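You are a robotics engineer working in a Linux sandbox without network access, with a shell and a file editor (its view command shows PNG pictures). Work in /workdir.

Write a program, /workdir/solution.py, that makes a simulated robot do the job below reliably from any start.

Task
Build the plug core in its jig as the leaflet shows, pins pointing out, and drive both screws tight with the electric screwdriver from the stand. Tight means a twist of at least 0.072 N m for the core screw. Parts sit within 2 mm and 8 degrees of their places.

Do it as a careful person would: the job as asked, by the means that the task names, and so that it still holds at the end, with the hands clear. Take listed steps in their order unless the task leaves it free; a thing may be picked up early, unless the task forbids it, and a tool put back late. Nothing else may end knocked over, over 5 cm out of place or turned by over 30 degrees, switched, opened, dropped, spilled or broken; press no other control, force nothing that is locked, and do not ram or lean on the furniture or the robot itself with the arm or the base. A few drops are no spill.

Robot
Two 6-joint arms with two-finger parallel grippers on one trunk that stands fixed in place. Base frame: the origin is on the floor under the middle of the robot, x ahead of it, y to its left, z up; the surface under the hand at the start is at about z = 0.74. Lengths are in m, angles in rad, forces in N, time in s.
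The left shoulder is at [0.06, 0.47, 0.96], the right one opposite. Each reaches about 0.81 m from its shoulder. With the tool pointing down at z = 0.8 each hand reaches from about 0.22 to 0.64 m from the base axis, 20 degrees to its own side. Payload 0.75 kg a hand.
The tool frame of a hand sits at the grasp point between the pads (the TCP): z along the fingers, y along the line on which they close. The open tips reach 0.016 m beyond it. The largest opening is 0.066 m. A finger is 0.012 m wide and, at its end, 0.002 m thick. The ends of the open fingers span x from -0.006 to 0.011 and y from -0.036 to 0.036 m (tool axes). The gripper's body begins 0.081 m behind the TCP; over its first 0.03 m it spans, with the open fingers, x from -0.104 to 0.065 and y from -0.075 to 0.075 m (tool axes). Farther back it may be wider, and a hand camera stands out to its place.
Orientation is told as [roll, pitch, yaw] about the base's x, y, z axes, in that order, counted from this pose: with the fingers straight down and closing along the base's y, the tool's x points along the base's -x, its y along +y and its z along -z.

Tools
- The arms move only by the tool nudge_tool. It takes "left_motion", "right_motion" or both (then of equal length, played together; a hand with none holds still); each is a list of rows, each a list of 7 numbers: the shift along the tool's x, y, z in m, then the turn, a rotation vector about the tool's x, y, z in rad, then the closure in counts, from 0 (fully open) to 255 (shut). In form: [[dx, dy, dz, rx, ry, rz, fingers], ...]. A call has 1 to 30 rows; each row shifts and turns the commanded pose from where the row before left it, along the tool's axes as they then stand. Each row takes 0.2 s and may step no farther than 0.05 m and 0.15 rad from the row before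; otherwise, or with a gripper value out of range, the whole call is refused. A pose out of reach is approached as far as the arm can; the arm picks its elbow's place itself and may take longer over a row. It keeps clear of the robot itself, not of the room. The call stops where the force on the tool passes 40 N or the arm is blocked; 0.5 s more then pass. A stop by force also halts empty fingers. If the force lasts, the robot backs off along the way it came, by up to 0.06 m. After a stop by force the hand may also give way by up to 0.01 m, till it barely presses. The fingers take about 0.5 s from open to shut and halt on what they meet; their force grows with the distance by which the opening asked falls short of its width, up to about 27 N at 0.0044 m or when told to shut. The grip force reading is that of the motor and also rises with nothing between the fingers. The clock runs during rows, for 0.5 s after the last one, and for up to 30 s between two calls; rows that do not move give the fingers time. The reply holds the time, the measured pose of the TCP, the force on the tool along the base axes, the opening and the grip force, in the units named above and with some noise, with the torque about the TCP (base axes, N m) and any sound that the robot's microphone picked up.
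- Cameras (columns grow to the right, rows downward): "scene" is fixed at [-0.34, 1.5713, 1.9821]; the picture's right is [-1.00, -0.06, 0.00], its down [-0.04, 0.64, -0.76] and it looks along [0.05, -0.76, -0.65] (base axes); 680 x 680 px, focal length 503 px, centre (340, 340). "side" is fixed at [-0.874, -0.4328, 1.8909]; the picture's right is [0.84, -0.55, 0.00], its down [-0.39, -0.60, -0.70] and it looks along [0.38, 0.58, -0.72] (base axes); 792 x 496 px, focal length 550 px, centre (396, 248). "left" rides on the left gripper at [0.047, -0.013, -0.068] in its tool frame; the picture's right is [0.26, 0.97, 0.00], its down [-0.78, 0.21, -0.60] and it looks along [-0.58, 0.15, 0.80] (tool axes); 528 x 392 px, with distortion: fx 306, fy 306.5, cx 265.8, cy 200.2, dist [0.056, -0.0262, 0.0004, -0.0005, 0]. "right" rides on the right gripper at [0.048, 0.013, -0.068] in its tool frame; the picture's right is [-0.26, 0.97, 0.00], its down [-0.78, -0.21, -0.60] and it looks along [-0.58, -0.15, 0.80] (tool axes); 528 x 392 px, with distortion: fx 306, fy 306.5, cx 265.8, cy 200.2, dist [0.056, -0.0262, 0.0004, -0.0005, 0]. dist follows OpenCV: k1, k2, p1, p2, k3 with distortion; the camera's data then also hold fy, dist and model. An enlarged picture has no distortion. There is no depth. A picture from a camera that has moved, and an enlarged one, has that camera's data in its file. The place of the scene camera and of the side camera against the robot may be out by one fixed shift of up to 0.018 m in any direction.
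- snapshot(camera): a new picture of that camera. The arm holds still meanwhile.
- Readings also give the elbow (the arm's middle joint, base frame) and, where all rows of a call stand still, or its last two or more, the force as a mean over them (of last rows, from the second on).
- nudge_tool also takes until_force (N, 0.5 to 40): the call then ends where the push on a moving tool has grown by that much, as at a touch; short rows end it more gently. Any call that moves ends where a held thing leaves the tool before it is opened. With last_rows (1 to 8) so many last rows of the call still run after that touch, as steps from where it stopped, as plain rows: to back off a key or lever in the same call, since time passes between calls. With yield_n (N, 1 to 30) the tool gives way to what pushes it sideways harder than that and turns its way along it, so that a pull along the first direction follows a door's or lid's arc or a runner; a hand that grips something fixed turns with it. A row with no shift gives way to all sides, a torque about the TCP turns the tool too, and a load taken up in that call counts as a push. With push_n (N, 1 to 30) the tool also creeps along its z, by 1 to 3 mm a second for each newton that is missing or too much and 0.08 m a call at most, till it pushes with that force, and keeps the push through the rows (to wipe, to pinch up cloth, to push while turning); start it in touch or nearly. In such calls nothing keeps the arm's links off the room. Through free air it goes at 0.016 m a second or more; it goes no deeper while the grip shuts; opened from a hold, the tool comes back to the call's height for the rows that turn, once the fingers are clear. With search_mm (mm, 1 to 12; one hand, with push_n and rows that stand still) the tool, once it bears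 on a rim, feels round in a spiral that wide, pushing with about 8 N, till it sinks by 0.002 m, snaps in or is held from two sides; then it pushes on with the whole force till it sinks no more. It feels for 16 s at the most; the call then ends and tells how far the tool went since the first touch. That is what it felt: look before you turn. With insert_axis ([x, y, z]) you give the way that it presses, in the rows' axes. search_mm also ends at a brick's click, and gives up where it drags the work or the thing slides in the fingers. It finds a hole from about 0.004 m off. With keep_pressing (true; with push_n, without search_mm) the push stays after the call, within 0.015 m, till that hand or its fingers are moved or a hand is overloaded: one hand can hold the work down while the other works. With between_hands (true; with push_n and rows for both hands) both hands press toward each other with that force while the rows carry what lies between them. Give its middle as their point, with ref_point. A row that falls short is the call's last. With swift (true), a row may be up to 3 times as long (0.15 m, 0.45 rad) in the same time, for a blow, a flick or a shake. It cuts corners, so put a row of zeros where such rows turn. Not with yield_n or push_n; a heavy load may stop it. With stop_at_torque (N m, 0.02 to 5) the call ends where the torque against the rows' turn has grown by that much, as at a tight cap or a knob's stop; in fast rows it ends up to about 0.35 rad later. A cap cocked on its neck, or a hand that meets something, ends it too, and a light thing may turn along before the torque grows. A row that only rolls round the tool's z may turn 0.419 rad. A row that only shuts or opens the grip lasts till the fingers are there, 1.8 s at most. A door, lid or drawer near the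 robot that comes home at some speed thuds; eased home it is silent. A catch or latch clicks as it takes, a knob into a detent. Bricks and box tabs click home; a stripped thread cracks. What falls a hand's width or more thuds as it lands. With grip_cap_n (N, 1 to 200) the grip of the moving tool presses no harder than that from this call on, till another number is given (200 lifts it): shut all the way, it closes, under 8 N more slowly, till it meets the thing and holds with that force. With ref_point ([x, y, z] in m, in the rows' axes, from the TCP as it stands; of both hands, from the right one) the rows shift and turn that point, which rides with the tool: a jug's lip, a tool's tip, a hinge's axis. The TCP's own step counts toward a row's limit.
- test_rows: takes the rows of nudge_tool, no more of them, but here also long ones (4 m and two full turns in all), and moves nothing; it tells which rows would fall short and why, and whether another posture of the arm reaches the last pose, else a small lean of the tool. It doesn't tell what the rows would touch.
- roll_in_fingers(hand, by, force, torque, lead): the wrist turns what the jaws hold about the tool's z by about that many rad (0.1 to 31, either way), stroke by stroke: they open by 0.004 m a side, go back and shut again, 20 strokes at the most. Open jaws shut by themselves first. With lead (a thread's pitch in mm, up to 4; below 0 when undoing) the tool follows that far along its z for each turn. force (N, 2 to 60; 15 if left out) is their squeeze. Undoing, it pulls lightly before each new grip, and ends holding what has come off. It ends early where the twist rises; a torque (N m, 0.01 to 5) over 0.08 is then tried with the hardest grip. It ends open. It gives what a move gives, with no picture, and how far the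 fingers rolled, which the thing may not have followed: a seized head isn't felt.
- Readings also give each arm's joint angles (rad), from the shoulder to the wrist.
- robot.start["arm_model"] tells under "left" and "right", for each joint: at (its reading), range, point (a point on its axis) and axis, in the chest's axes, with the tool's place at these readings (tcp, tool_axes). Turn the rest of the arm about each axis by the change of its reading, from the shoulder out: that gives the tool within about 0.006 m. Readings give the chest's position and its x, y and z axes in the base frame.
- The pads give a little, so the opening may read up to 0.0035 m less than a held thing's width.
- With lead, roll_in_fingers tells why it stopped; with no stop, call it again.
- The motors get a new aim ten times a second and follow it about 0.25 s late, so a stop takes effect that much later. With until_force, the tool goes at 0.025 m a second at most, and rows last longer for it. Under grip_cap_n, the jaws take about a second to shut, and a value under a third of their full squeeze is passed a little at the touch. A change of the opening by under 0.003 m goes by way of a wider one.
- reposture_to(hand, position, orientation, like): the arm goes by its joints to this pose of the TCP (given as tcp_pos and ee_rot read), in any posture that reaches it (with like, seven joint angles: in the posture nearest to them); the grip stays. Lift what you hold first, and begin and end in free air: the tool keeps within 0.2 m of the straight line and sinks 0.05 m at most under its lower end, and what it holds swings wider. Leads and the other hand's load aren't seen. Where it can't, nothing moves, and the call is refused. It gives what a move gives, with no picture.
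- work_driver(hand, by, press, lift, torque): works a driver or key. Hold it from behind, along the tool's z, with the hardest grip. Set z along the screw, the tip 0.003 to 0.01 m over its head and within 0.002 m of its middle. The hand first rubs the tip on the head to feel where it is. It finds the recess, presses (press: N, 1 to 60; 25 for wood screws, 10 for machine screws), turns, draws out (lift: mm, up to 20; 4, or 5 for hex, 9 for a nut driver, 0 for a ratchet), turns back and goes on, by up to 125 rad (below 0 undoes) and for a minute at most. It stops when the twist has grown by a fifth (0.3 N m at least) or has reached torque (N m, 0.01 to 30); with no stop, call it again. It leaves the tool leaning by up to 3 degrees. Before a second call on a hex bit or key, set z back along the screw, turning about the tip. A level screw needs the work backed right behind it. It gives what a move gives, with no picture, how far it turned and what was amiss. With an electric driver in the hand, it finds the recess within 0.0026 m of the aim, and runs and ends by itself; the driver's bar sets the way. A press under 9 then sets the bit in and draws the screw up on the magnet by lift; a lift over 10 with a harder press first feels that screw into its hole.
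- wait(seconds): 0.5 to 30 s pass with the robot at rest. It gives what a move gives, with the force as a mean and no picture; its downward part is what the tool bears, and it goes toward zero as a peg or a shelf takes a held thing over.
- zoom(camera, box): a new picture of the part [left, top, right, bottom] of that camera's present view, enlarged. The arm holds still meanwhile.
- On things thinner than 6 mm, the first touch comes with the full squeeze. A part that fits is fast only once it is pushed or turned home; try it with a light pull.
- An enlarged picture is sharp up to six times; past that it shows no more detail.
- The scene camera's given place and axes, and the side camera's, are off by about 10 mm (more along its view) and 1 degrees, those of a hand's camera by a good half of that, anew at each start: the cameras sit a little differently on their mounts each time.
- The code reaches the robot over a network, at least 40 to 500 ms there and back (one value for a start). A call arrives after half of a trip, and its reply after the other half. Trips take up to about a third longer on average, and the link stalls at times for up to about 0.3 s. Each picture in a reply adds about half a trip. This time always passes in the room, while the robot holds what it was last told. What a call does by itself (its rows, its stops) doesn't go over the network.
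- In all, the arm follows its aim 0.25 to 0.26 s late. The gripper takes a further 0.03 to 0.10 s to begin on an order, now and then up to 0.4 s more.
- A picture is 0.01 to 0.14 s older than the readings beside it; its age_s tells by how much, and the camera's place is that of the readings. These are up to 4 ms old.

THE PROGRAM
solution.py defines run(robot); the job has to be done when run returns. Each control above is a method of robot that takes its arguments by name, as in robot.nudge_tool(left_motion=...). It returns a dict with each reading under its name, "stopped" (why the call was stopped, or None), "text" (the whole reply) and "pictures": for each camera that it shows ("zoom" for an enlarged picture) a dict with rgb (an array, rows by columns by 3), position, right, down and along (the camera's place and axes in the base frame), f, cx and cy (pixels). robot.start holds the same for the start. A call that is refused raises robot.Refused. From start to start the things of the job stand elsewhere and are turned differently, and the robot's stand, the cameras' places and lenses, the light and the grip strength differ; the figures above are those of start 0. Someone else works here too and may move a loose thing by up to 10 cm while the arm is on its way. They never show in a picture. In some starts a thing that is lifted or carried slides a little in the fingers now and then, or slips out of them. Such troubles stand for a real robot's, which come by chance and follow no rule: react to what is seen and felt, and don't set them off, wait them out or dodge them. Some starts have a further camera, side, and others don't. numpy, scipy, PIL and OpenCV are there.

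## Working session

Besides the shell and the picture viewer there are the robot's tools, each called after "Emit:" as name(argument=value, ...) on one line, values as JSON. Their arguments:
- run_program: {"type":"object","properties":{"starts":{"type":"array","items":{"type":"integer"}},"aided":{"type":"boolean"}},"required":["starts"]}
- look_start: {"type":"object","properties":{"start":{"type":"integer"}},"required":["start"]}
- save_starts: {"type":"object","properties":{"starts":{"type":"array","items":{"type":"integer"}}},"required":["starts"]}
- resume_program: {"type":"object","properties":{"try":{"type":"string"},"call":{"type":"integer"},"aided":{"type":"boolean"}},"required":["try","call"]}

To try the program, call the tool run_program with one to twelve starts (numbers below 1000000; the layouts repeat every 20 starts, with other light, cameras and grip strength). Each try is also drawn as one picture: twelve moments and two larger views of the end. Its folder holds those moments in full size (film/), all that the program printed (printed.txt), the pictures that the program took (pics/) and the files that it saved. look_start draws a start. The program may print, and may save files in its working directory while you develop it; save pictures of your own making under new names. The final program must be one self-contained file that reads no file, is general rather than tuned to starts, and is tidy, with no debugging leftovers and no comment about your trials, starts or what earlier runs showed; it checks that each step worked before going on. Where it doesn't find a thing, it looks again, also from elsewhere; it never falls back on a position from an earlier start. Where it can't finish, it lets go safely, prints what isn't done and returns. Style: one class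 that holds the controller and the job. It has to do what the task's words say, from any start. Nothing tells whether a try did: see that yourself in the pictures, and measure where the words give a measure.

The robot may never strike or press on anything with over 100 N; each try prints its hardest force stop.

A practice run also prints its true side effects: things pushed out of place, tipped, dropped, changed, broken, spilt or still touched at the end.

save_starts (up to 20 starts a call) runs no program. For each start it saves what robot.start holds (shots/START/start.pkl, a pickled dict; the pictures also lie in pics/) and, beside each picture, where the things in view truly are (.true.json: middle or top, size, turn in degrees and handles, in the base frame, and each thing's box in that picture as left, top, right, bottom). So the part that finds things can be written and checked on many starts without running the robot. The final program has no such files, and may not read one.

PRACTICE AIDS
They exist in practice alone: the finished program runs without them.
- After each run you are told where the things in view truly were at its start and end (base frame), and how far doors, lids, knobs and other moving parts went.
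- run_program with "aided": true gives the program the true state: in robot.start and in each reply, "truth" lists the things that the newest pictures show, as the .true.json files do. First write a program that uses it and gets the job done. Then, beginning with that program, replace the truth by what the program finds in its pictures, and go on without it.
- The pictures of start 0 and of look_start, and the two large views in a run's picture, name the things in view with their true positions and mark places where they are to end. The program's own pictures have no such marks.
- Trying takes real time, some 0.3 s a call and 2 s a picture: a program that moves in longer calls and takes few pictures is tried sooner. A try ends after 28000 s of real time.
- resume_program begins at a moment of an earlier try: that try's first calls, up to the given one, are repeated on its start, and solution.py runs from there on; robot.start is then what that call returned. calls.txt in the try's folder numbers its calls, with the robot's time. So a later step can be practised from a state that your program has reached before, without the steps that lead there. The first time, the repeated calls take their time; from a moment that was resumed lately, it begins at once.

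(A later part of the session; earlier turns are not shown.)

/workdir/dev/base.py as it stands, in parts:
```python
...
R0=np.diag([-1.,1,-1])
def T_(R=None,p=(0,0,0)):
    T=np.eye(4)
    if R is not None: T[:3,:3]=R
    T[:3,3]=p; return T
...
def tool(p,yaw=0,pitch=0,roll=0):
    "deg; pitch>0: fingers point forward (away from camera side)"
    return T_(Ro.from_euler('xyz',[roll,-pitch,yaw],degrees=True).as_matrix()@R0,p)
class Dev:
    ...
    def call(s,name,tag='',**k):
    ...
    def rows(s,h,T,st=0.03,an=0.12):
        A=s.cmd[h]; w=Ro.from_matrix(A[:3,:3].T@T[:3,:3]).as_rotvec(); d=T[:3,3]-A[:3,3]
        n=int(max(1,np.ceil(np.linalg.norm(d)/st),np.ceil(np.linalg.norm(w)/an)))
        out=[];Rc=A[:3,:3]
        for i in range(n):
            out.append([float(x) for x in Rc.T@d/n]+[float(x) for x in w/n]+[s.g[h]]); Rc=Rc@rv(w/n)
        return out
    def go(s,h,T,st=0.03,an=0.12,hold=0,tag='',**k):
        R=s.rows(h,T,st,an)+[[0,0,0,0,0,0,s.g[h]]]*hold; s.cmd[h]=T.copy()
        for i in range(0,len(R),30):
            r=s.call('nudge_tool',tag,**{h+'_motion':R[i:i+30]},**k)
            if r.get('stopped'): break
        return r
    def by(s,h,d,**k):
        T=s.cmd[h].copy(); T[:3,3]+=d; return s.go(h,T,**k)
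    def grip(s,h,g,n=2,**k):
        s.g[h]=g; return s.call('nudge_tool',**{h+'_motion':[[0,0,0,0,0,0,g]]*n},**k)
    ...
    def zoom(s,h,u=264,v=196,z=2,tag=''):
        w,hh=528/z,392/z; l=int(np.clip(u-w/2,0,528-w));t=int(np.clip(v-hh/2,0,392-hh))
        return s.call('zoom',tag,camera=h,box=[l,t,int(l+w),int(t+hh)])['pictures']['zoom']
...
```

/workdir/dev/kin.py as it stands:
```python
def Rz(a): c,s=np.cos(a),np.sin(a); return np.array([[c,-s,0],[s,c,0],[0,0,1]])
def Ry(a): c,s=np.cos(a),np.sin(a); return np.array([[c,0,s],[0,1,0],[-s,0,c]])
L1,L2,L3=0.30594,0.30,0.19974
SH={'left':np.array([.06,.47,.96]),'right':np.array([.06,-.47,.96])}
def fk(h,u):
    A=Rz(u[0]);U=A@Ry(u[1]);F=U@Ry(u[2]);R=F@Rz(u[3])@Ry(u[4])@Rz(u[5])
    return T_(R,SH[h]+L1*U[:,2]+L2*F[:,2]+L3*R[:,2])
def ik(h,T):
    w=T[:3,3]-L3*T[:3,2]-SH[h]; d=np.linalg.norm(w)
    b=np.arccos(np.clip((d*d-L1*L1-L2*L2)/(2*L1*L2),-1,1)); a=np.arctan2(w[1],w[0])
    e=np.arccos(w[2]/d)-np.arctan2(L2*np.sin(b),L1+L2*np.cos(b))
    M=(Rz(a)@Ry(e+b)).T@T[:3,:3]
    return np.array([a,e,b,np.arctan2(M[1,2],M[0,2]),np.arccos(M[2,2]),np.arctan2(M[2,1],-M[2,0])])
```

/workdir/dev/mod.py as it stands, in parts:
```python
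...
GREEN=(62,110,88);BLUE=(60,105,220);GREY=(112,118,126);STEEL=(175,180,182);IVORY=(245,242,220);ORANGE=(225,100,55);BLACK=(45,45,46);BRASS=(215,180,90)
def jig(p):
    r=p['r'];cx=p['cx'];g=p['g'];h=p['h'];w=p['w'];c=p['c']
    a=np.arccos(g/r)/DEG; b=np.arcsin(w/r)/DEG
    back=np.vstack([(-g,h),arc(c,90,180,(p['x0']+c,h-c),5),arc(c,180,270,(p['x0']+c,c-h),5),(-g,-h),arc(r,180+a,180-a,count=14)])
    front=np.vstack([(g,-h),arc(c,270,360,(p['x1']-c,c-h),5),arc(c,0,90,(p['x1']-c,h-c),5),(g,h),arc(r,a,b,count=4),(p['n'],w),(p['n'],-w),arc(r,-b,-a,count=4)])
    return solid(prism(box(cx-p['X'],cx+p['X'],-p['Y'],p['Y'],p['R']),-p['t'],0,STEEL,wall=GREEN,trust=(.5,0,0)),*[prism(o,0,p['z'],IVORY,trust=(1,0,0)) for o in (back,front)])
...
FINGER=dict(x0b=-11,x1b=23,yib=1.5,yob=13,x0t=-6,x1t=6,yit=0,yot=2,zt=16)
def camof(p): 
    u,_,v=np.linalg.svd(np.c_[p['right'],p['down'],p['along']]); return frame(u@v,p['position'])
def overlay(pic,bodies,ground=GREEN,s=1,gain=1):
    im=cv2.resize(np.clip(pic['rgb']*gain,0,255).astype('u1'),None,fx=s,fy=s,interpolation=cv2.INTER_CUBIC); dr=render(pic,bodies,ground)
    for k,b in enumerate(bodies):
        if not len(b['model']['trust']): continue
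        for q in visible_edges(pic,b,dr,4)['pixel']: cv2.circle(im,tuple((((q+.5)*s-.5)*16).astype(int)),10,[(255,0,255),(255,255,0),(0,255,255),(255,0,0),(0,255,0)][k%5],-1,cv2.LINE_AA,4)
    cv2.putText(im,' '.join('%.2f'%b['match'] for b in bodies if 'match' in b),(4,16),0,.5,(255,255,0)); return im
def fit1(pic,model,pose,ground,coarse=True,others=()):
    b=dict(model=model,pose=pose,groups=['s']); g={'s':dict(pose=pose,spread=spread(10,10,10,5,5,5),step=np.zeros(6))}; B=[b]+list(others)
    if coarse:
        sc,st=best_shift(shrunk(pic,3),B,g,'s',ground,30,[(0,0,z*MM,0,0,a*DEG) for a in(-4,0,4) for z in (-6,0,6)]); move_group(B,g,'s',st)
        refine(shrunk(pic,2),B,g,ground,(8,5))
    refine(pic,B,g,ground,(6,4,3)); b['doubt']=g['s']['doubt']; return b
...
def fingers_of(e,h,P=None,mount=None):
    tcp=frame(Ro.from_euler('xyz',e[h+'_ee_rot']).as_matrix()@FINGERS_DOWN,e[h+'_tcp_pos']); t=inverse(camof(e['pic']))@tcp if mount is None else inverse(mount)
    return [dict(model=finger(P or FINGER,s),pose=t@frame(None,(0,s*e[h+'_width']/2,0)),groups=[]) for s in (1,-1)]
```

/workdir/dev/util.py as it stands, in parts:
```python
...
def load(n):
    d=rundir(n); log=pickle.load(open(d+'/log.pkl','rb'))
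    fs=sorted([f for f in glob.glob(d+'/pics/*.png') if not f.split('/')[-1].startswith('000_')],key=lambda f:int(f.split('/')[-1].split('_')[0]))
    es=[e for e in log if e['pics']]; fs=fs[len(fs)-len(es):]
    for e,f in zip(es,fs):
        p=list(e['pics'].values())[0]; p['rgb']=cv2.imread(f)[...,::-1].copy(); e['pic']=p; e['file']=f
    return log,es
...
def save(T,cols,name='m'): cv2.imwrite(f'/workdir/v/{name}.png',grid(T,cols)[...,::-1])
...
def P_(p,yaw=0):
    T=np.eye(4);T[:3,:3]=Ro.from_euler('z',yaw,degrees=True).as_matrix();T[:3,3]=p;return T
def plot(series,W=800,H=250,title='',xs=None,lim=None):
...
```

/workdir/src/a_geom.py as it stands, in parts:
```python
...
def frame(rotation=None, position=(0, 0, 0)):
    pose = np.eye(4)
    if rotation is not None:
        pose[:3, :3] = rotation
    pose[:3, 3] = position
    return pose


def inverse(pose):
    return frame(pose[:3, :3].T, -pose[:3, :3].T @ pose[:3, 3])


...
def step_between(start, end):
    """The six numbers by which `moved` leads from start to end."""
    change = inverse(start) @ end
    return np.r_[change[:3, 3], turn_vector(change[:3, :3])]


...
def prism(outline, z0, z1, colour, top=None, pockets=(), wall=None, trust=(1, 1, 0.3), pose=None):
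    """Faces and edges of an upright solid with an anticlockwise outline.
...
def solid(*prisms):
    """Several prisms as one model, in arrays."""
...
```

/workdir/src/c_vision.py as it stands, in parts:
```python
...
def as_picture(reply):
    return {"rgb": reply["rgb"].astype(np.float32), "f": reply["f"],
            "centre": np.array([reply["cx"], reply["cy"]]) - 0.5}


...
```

View /workdir/v/m.png

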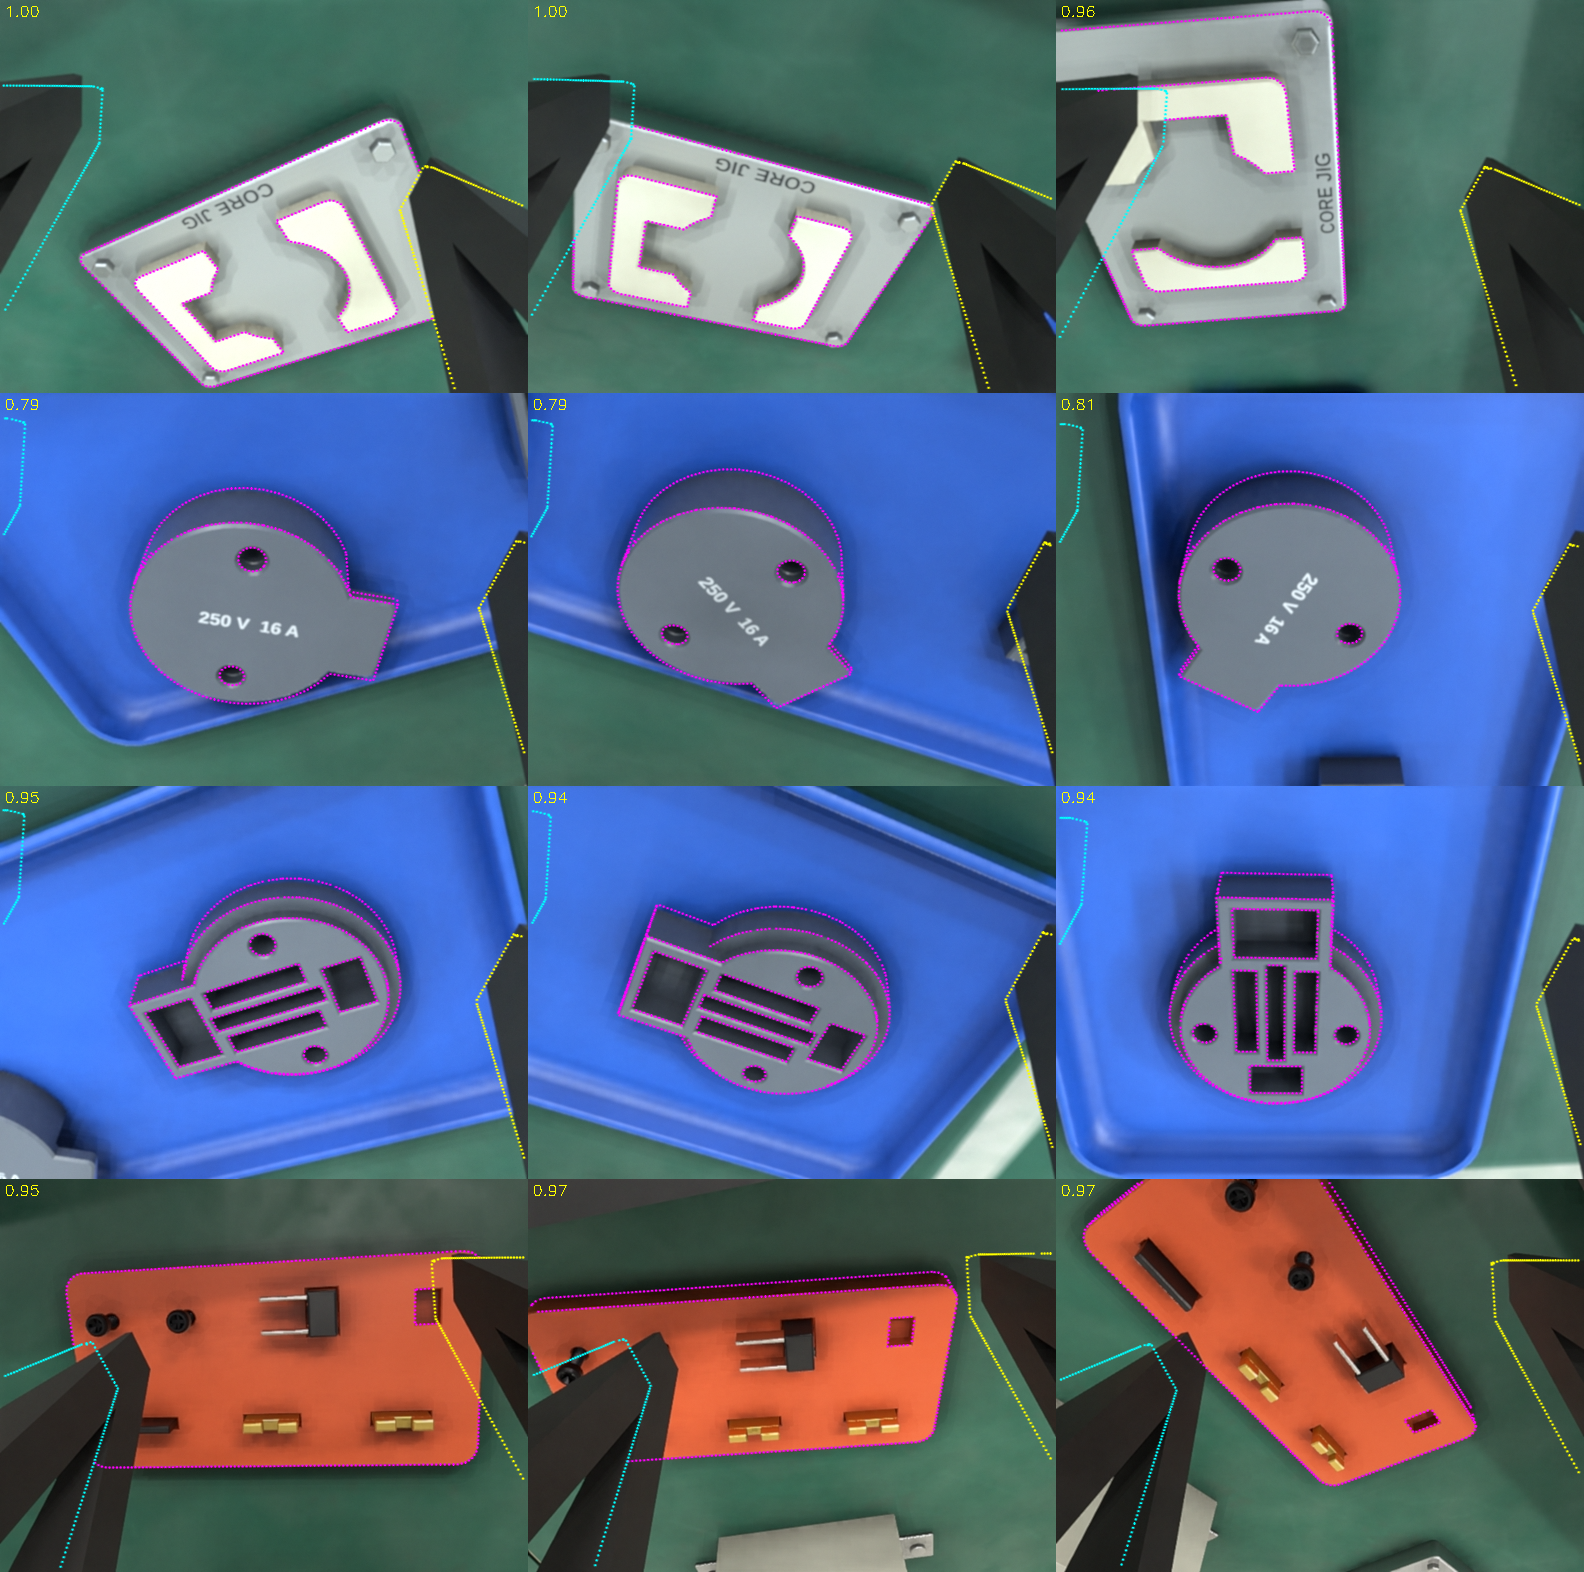

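```bash
cd /workdir/dev; cat >> mod.py <<'EOF'
JIG={'r': 25.58, 'cx': 0, 'g': 14.13, 'h': 31.13, 'w': 12.51, 'c': 5.03, 'x0': -36.16, 'x1': 46.26, 'n': 35.63, 'X': 62, 'Y': 45.98, 'R': 5, 't': 8, 'z': 6.02}
COVER={'R': 25, 'n': 32.85, 'w': 11.13, 'hr': 2.95, 'hx': 0, 'hy': 16.45}
SHELL={'f0': -5.43, 'f1': 17.32, 'fy': 6.78, 'fw': 2.54, 'd0': -7.94, 'd1': 18.85, 'dw': 2.05, 'c0': -18.41, 'c1': -9.69, 'cw': 6.35, 'p0': 20.64, 'p1': 32.41, 'pw': 8.91, 'hr': 2.76, 'hx': 0, 'hy': 16.48, 'R': 25, 'r': 22.0, 'n': 34.93, 'w': 12.02, 'zf': 8.5}
HOLDER={'X': 82, 'Y': 41.84, 'R': 7.82, 'c0': -66.72, 'c1': -57.17, 'y0': -28.74, 'y1': -15.43}
def tcpof(e,h): return frame(Ro.from_euler('xyz',e[h+'_ee_rot']).as_matrix()@FINGERS_DOWN,e[h+'_tcp_pos'])
def undist(p):
    if 'dist' not in p: return as_picture(p)
    K=np.array([[p['f'],0,p['cx']-.5],[0,p['fy'],p['cy']-.5],[0,0,1]]); K2=K.copy();K2[0,0]=K2[1,1]=315
    return as_picture(dict(p,rgb=cv2.undistort(p['rgb'],K,np.array(p['dist']),None,K2),f=315))
EOF
cat > m2.py <<'EOF'
from mod import *; from bk import ik
log,es=load(4); h='left'; W=P_((0.376,0.033,0.757),-92); D=[];M=[]
for e in es[7:]:
    pic=as_picture(e['pic']); b=fit1(pic,jig(JIG),inverse(camof(e['pic']))@W,GREEN,others=fingers_of(e,h))
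    w=camof(e['pic'])@b['pose']; M.append(step_between(tcpof(e,h),camof(e['pic'])))
    print((w[:3,3]*1000).round(2),Ro.from_matrix(w[:3,:3]).as_euler('zyx',degrees=True).round(2),np.array(e[h+'_tcp_pos'])*1000,((np.array(e[h+'_tcp_pos'])-e['cmd'][h][:3,3])*1000).round(1))
np.set_printoptions(precision=5)
print(np.mean(M,0),np.std(M,0))
log,es=load(3); print([step_between(tcpof(e,'right'),camof(e['pic'])) for e in es[19:22]])
EOF
python3 m2.py
cat > m3.py <<'EOF'
from mod import *
def both(p,w):
    o=lambda s,x0,x1,y0,y1: box(x0,x1,*sorted((s*(y0+w/2),s*(y1+w/2))))
    return solid(*[q for s in (1,-1) for q in (prism(o(s,p['x0b'],p['x1b'],p['yib'],p['yob']),-30,p['zt'],BLACK,top=o(s,p['x0t'],p['x1t'],p['yit'],p['yot']),wall=BLACK,trust=(1,1,0)),
      prism(o(s,-17,30,2,15),-50,-30,BLACK,top=o(s,p['x0b'],p['x1b'],p['yib'],p['yob']),wall=BLACK,trust=(0,0,0)))])
from scipy.optimize import least_squares
if __name__=='__main__':
  log,es=load(3); T=[]
  V=[(undist(e['pic']),e['left_width']*1000) for e in es[14:19]+[es[2],es[8]]]; t0=inverse(camof(es[14]['pic']))@tcpof(es[14],'left')
  b=fit1(V[0][0],both(FINGER,V[0][1]),t0,(120,170,150)); print(step_between(t0,b['pose']))
  for pic,w in V[:6]: T.append(overlay(pic,[dict(model=both(FINGER,w),pose=b['pose'])],gain=1.3))
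  save(T,3)
EOF
python3 m3.py
```

```text
[372.85  38.14 752.68] [-92.8   -2.51   0.89] [381.7  16.4 828.1] [-2.2 -4.3  4.1]
[372.47  38.74 752.29] [-92.81  -2.35   0.83] [386.   17.7 827.4] [-4.4 -0.7  1.5]
[373.29  37.95 753.33] [-92.76  -2.75   0.72] [374.1   7.7 827.8] [-2.4  2.3 -4.8]
[372.74  38.49 752.56] [-92.78  -2.29   0.87] [388.5  19.8 825.4] [-0.2 -2.8  4.6]
[372.69  38.68 752.44] [-92.83  -2.4    0.84] [386.2  17.2 826.4] [-3.  -0.1 -2.9]
[372.78  38.09 753.03] [-92.79  -2.52   0.83] [380.7  16.3 825.3] [ 1.6 -0.6 -1. ]
[372.41  38.08 752.86] [-92.8   -2.51   0.84] [383.9  17.5 823.1] [-0.5 -2.5  0.2]
[372.63  38.03 752.68] [-92.8   -2.39   0.93] [380.7  24.  822. ] [-1.6 -3.3  1.8]
[372.44  38.42 752.47] [-92.83  -2.34   0.91] [383.8  22.4 822.1] [-3.6 -2.4  2.5]
[372.69  38.04 753.09] [-92.83  -2.49   0.83] [380.6  14.7 822. ] [-0.1 -1.1 -0.6]
[372.57  37.62 752.85] [-92.86  -2.55   0.94] [373.9  18.2 818.6] [-1.5 -3.7 -5.6]
[372.3   38.38 752.47] [-92.88  -2.32   0.91] [381.5  22.1 820.5] [-2.7 -0.8  1.1]
[372.2   38.34 752.1 ] [-92.86  -2.28   1.  ] [383.9  22.1 820.6] [ 0.5 -1.5 -2.5]
[372.25  38.2  752.51] [-92.85  -2.29   0.88] [382.7  21.4 819.4] [1.1 1.7 2.5]
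[372.41  37.67 752.62] [-92.89  -2.63   0.81] [381.6  20.3 818.4] [ 1.9  1.7 -1.6]
[373.02  37.99 752.74] [-92.83  -2.59   0.81] [376.8  18.  820.5] [-3.   0.7 -0.2]
[ 0.04756 -0.01318 -0.06715 -0.54406 -0.41941  1.26428] [0.0003  0.0003  0.00021 0.00214 0.00208 0.0013 ]
[array([ 0.04756,  0.01352, -0.06774, -0.44949, -0.58068,  1.75884]), array([ 0.04753,  0.0124 , -0.06758, -0.45216, -0.58483,  1.75826]), array([ 0.04787,  0.01308, -0.06732, -0.44779, -0.58175,  1.75797])]
[ 0.003 -0.003 -0.008 -0.011  0.107 -0.012]
```

View /workdir/v/m.png

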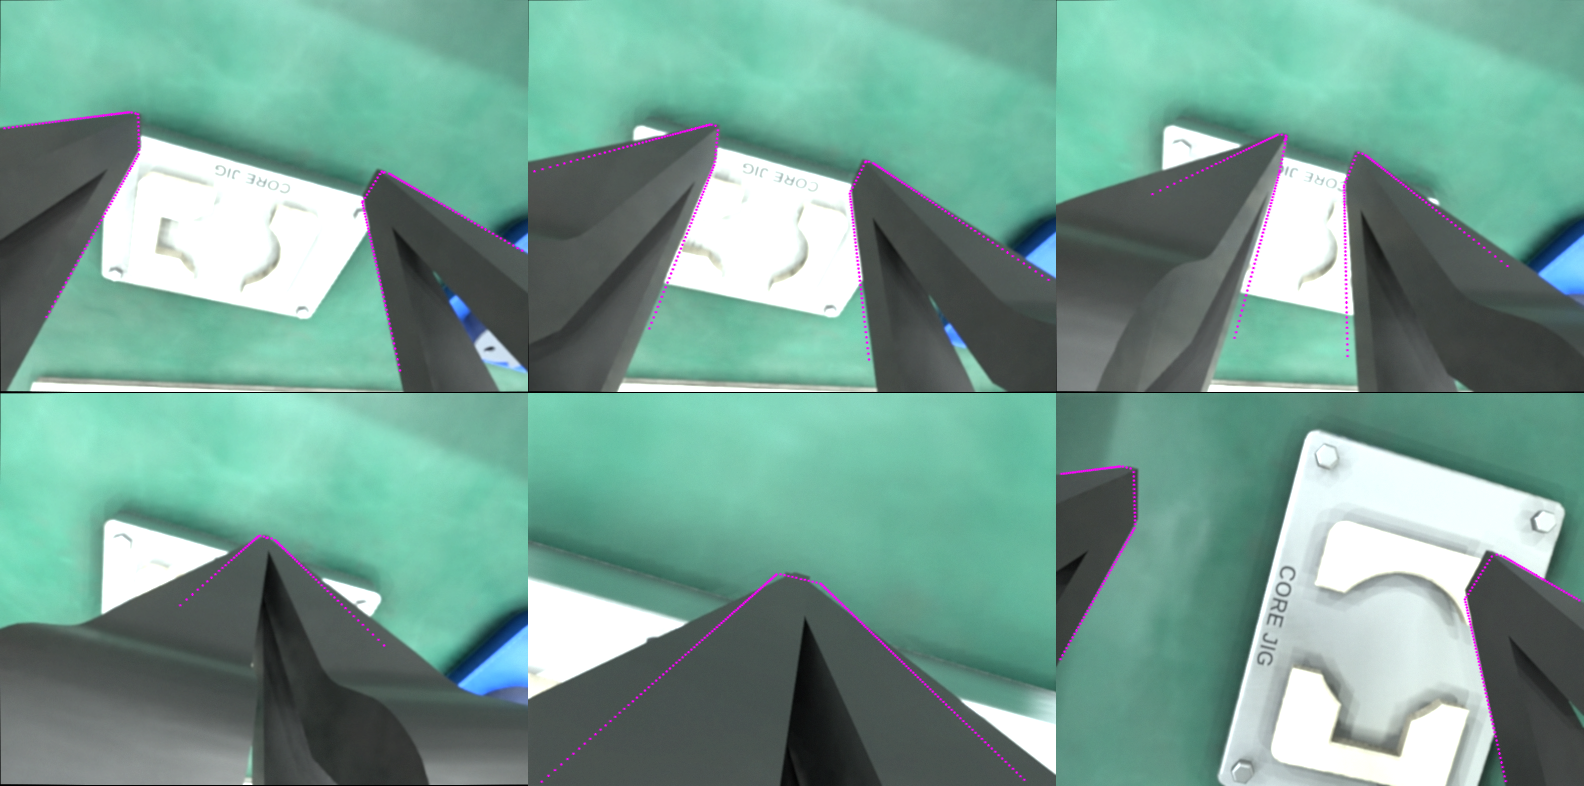

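```bash
cd /workdir; cat > dev/e4.py <<'EOF'
def run(robot):
    d=Dev(robot); rng=np.random.default_rng(0)
    L='left'
    d.go(L,tool((0.33,0.1,0.95),60))
    d.go(L,tool((0.37,0.03,0.82),90,-20))
    for k in range(12): d.by(L,(0,0,0),tag='zero')
    for k in range(15): d.by(L,(0.00002*(-1)**k,0,0),tag='tiny')
    for k in range(15): d.by(L,(0.0003*(-1)**k,0,0),tag='small')
    for k in range(15): d.by(L,(0.0003*(-1)**k,0,0),hold=3,tag='smallhold')
    for k in range(6):
        d.by(L,(0.001*(-1)**k,0,0),tag='one')
        for i in range(4): d.call('wait','one',seconds=0.5)
    for k in range(15): d.by(L,(0.0003*(-1)**k,0,0),until_force=20,tag='uf')
    for k in range(10): d.grip(L,20*(k%2)); d.log[-1]['tag']='grip'
    for k in range(15):
        T=d.cmd[L].copy(); T[0,3]+=0.0003*(k%2)
        d.call('reposture_to','rep',hand=L,position=T[:3,3].tolist(),orientation=Ro.from_matrix(T[:3,:3]@R0).as_euler('xyz').tolist())
    for k in range(3):
        d.by(L,(0.002*(-1)**k,0,0),tag='snap')
        for i in range(3): print(d.r['left_tcp_pos'],d.zoom(L,z=6,tag='snap')['position'])
EOF
cat dev/base.py dev/kin.py dev/e4.py > solution.py
```

```text
(no output)
```

Emit:
run_program(starts=[7])

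```text
start 7: the program ran to its end; ended at 148 s after 141 calls; force stops 0; side effects: none; picture: runs/005_start7/film.png
truly, at the start (base frame, m): core shell middle [0.373, 0.324, 0.75], turned -95.0 degrees; core cover middle [0.389, 0.23, 0.752], turned 53.0 degrees; prong carrier middle [0.264, -0.168, 0.752], turned -97.0 degrees; electric cross screwdriver middle [0.439, -0.18, 0.899], turned -90.0 degrees; way bar (green end pushed in: it drives in; red: o middle [0.434, -0.18, 0.848], slid to 0.005 (shut -0.005, open 0.005); electric cross screwdriver shaft middle [0.44, -0.18, 0.795], turned to 0.0 degrees (shut 0.0, open 360.0); core parts holder middle [0.284, -0.184, 0.745], turned -97.0 degrees; core leaflet middle [0.615, 0.152, 0.873], turned -77.0 degrees; shell tray middle [0.369, 0.277, 0.747], turned -95.0 degrees
truly, at the end (base frame, m): core shell middle [0.373, 0.324, 0.75], turned -95.0 degrees; core cover middle [0.389, 0.23, 0.752], turned 53.0 degrees; prong carrier middle [0.264, -0.168, 0.752], turned -97.0 degrees; electric cross screwdriver middle [0.439, -0.18, 0.899], turned -90.0 degrees; way bar (green end pushed in: it drives in; red: o middle [0.434, -0.18, 0.848], slid to 0.005 (shut -0.005, open 0.005); electric cross screwdriver shaft middle [0.44, -0.18, 0.795], turned to 0.0 degrees (shut 0.0, open 360.0); core parts holder middle [0.284, -0.184, 0.745], turned -97.0 degrees; shell tray middle [0.369, 0.277, 0.747], turned -95.0 degrees; core leaflet middle [0.615, 0.152, 0.873], turned -77.0 degrees
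truly, parts that move: way bar (green end pushed in: it drives in; red: o slides from -5 (shut) to 5 (open) mm: 5 at the start, 5 to 5 on the way, 5 at the end; electric cross screwdriver shaft turns from 0 (shut) to 360 (open) degrees: 0 at the start, 0 to 0 on the way, 0 at the end
[0.3682, 0.0333, 0.8107] [0.3826 0.0101 0.8896]
[0.3682, 0.0333, 0.8107] [0.3826 0.0101 0.8896]
[0.3682, 0.0333, 0.8107] [0.3826 0.0101 0.8896]
[0.3681, 0.0334, 0.8107] [0.3827 0.0101 0.8896]
[0.3681, 0.0334, 0.8107] [0.3827 0.0101 0.8895]
[0.3681, 0.0334, 0.8107] [0.3827 0.0101 0.8895]
[0.3679, 0.0335, 0.8105] [0.3826 0.0102 0.8894]
[0.3679, 0.0335, 0.8105] [0.3826 0.0102 0.8894]
[0.3679, 0.0335, 0.8105] [0.3826 0.0101 0.8894]
```

```bash
cd /workdir/dev; python3 -c "
from util import *; from bk import *
import itertools
L,es=load(5)
h='left'; L=L[1:]
print([(k,len(list(g))) for k,g in itertools.groupby(e['tag'] for e in L)]); print(np.diff([e['time_s'] for e in L]).round(1))
P=np.array([e[h+'_tcp_pos'] for e in L]);C=np.array([e['cmd'][h][:3,3] for e in L])
F=np.array([e[h+'_contact_force'] for e in L])
Q=np.array([np.delete(e[h+'_joint angles'],2) for e in L])
save([plot(((P-C[0])*1e3).T,1400,220,'pos'),plot(F.T,1400,120,'F'),plot((Q-Q[-1]).T*1e3,1400,220,'q')],1)
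"
```

```text
[('', 1), ('zero', 12), ('tiny', 15), ('small', 15), ('smallhold', 15), ('one', 30), ('uf', 15), ('grip', 10), ('rep', 15), ('snap', 12)]
[0.9 1.  0.9 0.9 1.  0.9 1.  0.9 0.9 1.  0.9 1.  0.9 0.9 0.9 1.  0.9 0.9 1.  0.9 0.9 0.9 1.  0.9 0.9 0.9 0.9 1.  0.9 0.9 0.9 1.  0.9 0.9 1.  0.9 0.9 1.  0.9 0.9 0.9 0.9 1.6 1.5 1.6 1.5 1.5 1.6 1.5
 1.5 1.6 1.5 1.5 1.5 1.5 1.6 1.5 0.9 1.2 1.3 1.3 1.2 1.  1.2 1.2 1.3 1.2 0.9 1.2 1.2 1.2 1.3 0.9 1.2 1.2 1.2 1.2 0.9 1.2 1.3 1.2 1.2 0.9 1.2 1.2 1.3 1.2 0.9 0.9 0.9 1.  1.  0.9 1.  0.9 1.  0.9 0.9
 1.  0.9 1.  0.9 1.1 1.1 1.3 1.4 1.4 1.3 1.3 1.4 1.1 1.1 0.9 1.  0.9 0.9 1.  0.9 0.9 0.9 1.  0.9 1.  0.9 1.  0.9 1.2 0.9 0.  0.  0.  1.9 0.  0.  0.  1.9 0.  0.  0. ]
```

View /workdir/v/m.png

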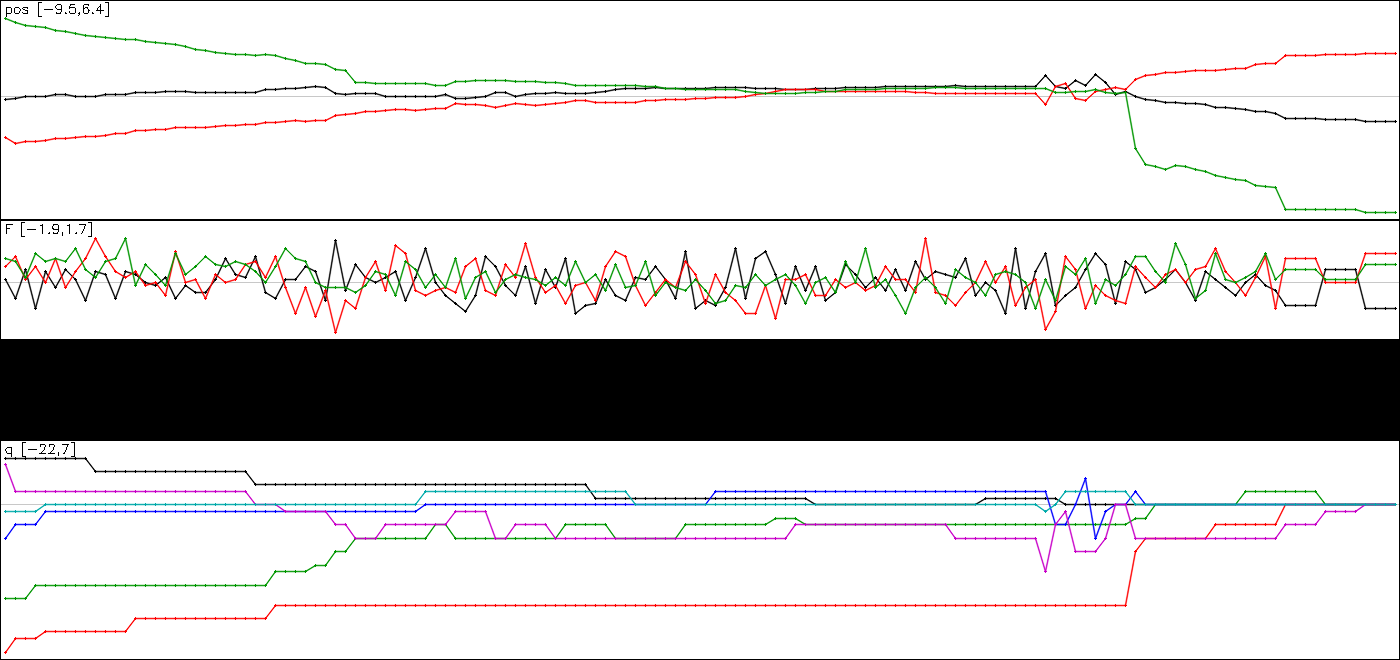

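```bash
cd /workdir; cat > dev/e5.py <<'EOF'
def run(robot):
    d=Dev(robot); rng=np.random.default_rng(0)
    L='left'
    d.go(L,tool((0.33,0.1,0.95),60))
    T=tool((0.37,0.03,0.83),90,-20); d.go(L,T)
    d.call('reposture_to','rep',hand=L,position=T[:3,3].tolist(),orientation=Ro.from_matrix(T[:3,:3]@R0).as_euler('xyz').tolist())
    d.call('wait','',seconds=30)
    for a,st,hold in ((3,.03,0),(6,.03,0),(12,.03,0),(12,.03,3),(12,.001,0)):
        for k in range(16):
            G=T.copy(); G[0,3]+=a*.0005*(-1)**k; d.go(L,G,st=st,hold=hold,tag=f'{a} {st} {hold}')
    for a,hold in ((.001,0),(.003,0),(.02,0),(.02,3)):
        for k in range(16): d.go(L,T@T_(Rz(a/2*(-1)**k)),hold=hold,tag=f'rot {a} {hold}')
    for ax in range(3):
      for sg in (1,-1):
        for k in range(30): d.by(L,np.eye(3)[ax]*sg*(.0005 if ax<2 else .001),tag=f'ramp{ax}')
EOF
cat dev/base.py dev/kin.py dev/e5.py > solution.py
```

```text
(no output)
```

Emit:
run_program(starts=[7])

```text
start 7: the program ran to its end; ended at 397 s after 328 calls; force stops 0; side effects: none; picture: runs/006_start7/film.png
truly, at the start (base frame, m): core shell middle [0.373, 0.324, 0.75], turned -95.0 degrees; core cover middle [0.389, 0.23, 0.752], turned 53.0 degrees; prong carrier middle [0.264, -0.168, 0.752], turned -97.0 degrees; electric cross screwdriver middle [0.439, -0.18, 0.899], turned -90.0 degrees; way bar (green end pushed in: it drives in; red: o middle [0.434, -0.18, 0.848], slid to 0.005 (shut -0.005, open 0.005); electric cross screwdriver shaft middle [0.44, -0.18, 0.795], turned to 0.0 degrees (shut 0.0, open 360.0); core parts holder middle [0.284, -0.184, 0.745], turned -97.0 degrees; core leaflet middle [0.615, 0.152, 0.873], turned -77.0 degrees; shell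 tray middle [0.369, 0.277, 0.747], turned -95.0 degrees
truly, at the end (base frame, m): core shell middle [0.373, 0.324, 0.75], turned -95.0 degrees; core cover middle [0.389, 0.23, 0.752], turned 53.0 degrees; prong carrier middle [0.264, -0.168, 0.752], turned -97.0 degrees; electric cross screwdriver middle [0.439, -0.18, 0.899], turned -90.0 degrees; way bar (green end pushed in: it drives in; red: o middle [0.434, -0.18, 0.848], slid to 0.005 (shut -0.005, open 0.005); electric cross screwdriver shaft middle [0.44, -0.18, 0.795], turned to 0.0 degrees (shut 0.0, open 360.0); core parts holder middle [0.284, -0.184, 0.745], turned -97.0 degrees; shell tray middle [0.369, 0.277, 0.747], turned -95.0 degrees; core leaflet middle [0.615, 0.152, 0.873], turned -77.0 degrees
truly, parts that move: way bar (green end pushed in: it drives in; red: o slides from -5 (shut) to 5 (open) mm: 5 at the start, 5 to 5 on the way, 5 at the end; electric cross screwdriver shaft turns from 0 (shut) to 360 (open) degrees: 0 at the start, 0 to 0 on the way, 0 at the end
```

```bash
cd /workdir/dev; python3 -c "
from util import *; from bk import *
L,es=load(6)
h='left'; L=L[4:]
P=np.array([e[h+'_tcp_pos'] for e in L]);C=np.array([e['cmd'][h][:3,3] for e in L])
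Q=np.array([np.delete(e[h+'_joint angles'],2) for e in L])
save([plot(((P-P[0])*1e3).T[:,:144],1400,220,'pos'),plot((Q-Q[0]).T[:,:144]*1e3,1400,220,'q'),plot(((P-P[144])*1e3).T[:,144:],1400,220,'pos'),plot((Q-Q[144]).T[:,144:]*1e3,1400,220,'q')],1)
"
```

```text
(no output)
```

View /workdir/v/m.png

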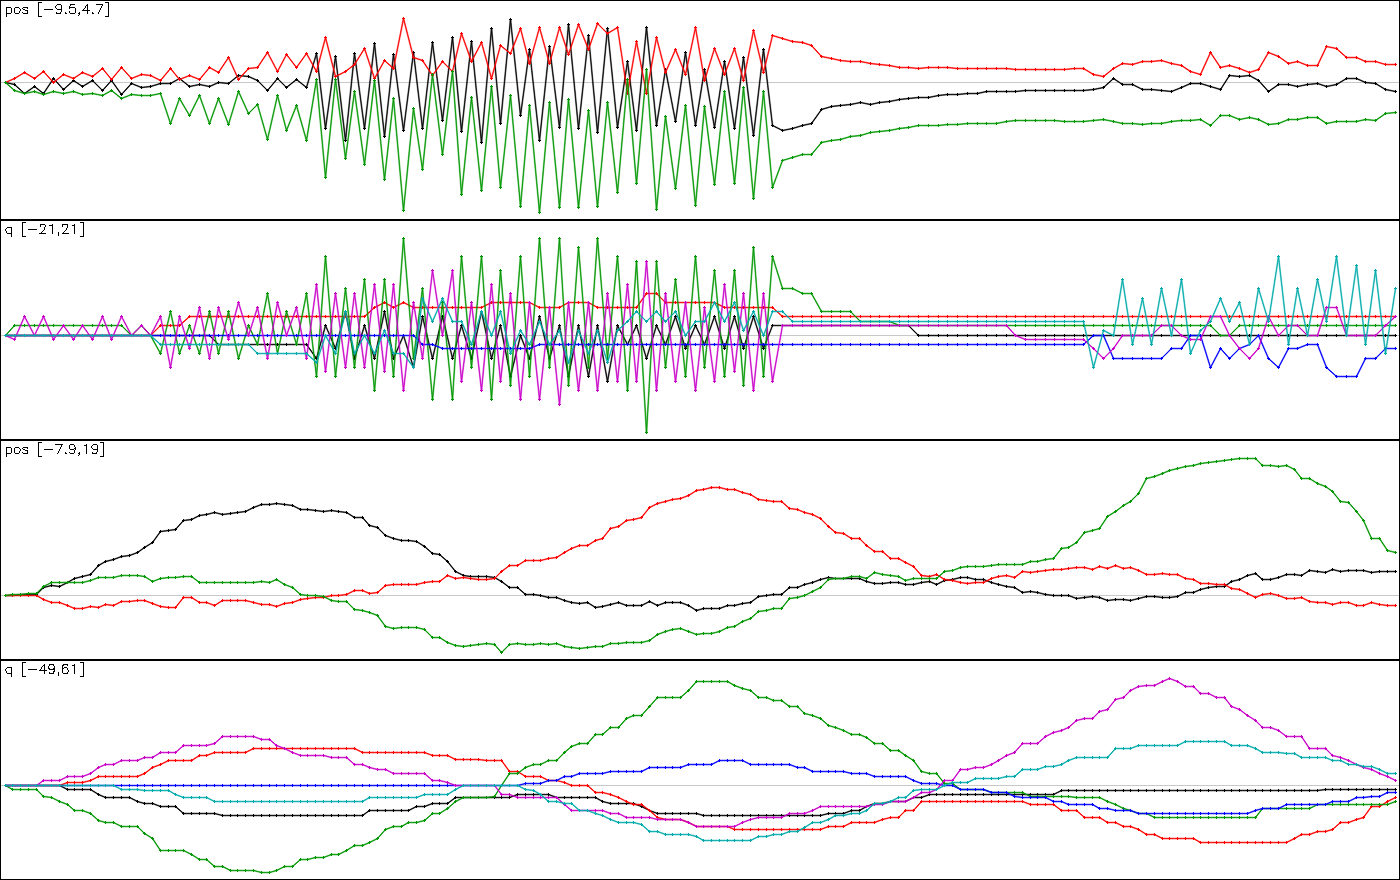

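```bash
cd /workdir; cat > dev/e6.py <<'EOF'
def both(d,A,B):
    n=max(len(d.rows('left',A)),len(d.rows('right',B))); m={}
    for h,T in (('left',A),('right',B)):
        r=d.rows(h,T); m[h+'_motion']=r+[[0,0,0,0,0,0,d.g[h]]]*(n-len(r)+1); d.cmd[h]=T
    d.call('nudge_tool',**m)
def run(robot):
    d=Dev(robot)
    for pitch in (22,4,-15):
        both(d,tool((0.27,0.2,1.08),-10,pitch),tool((0.27,-0.2,1.08),10,pitch))
        for h in d.cmd: d.zoom(h,z=1,tag='over')
    for g in (100,215):
        d.g=dict(left=g,right=g); both(d,d.cmd['left'],d.cmd['right'])
        for h in d.cmd: d.zoom(h,z=1.5,v=220,tag='finger')
EOF
cat dev/base.py dev/kin.py dev/e6.py > solution.py
```

```text
(no output)
```

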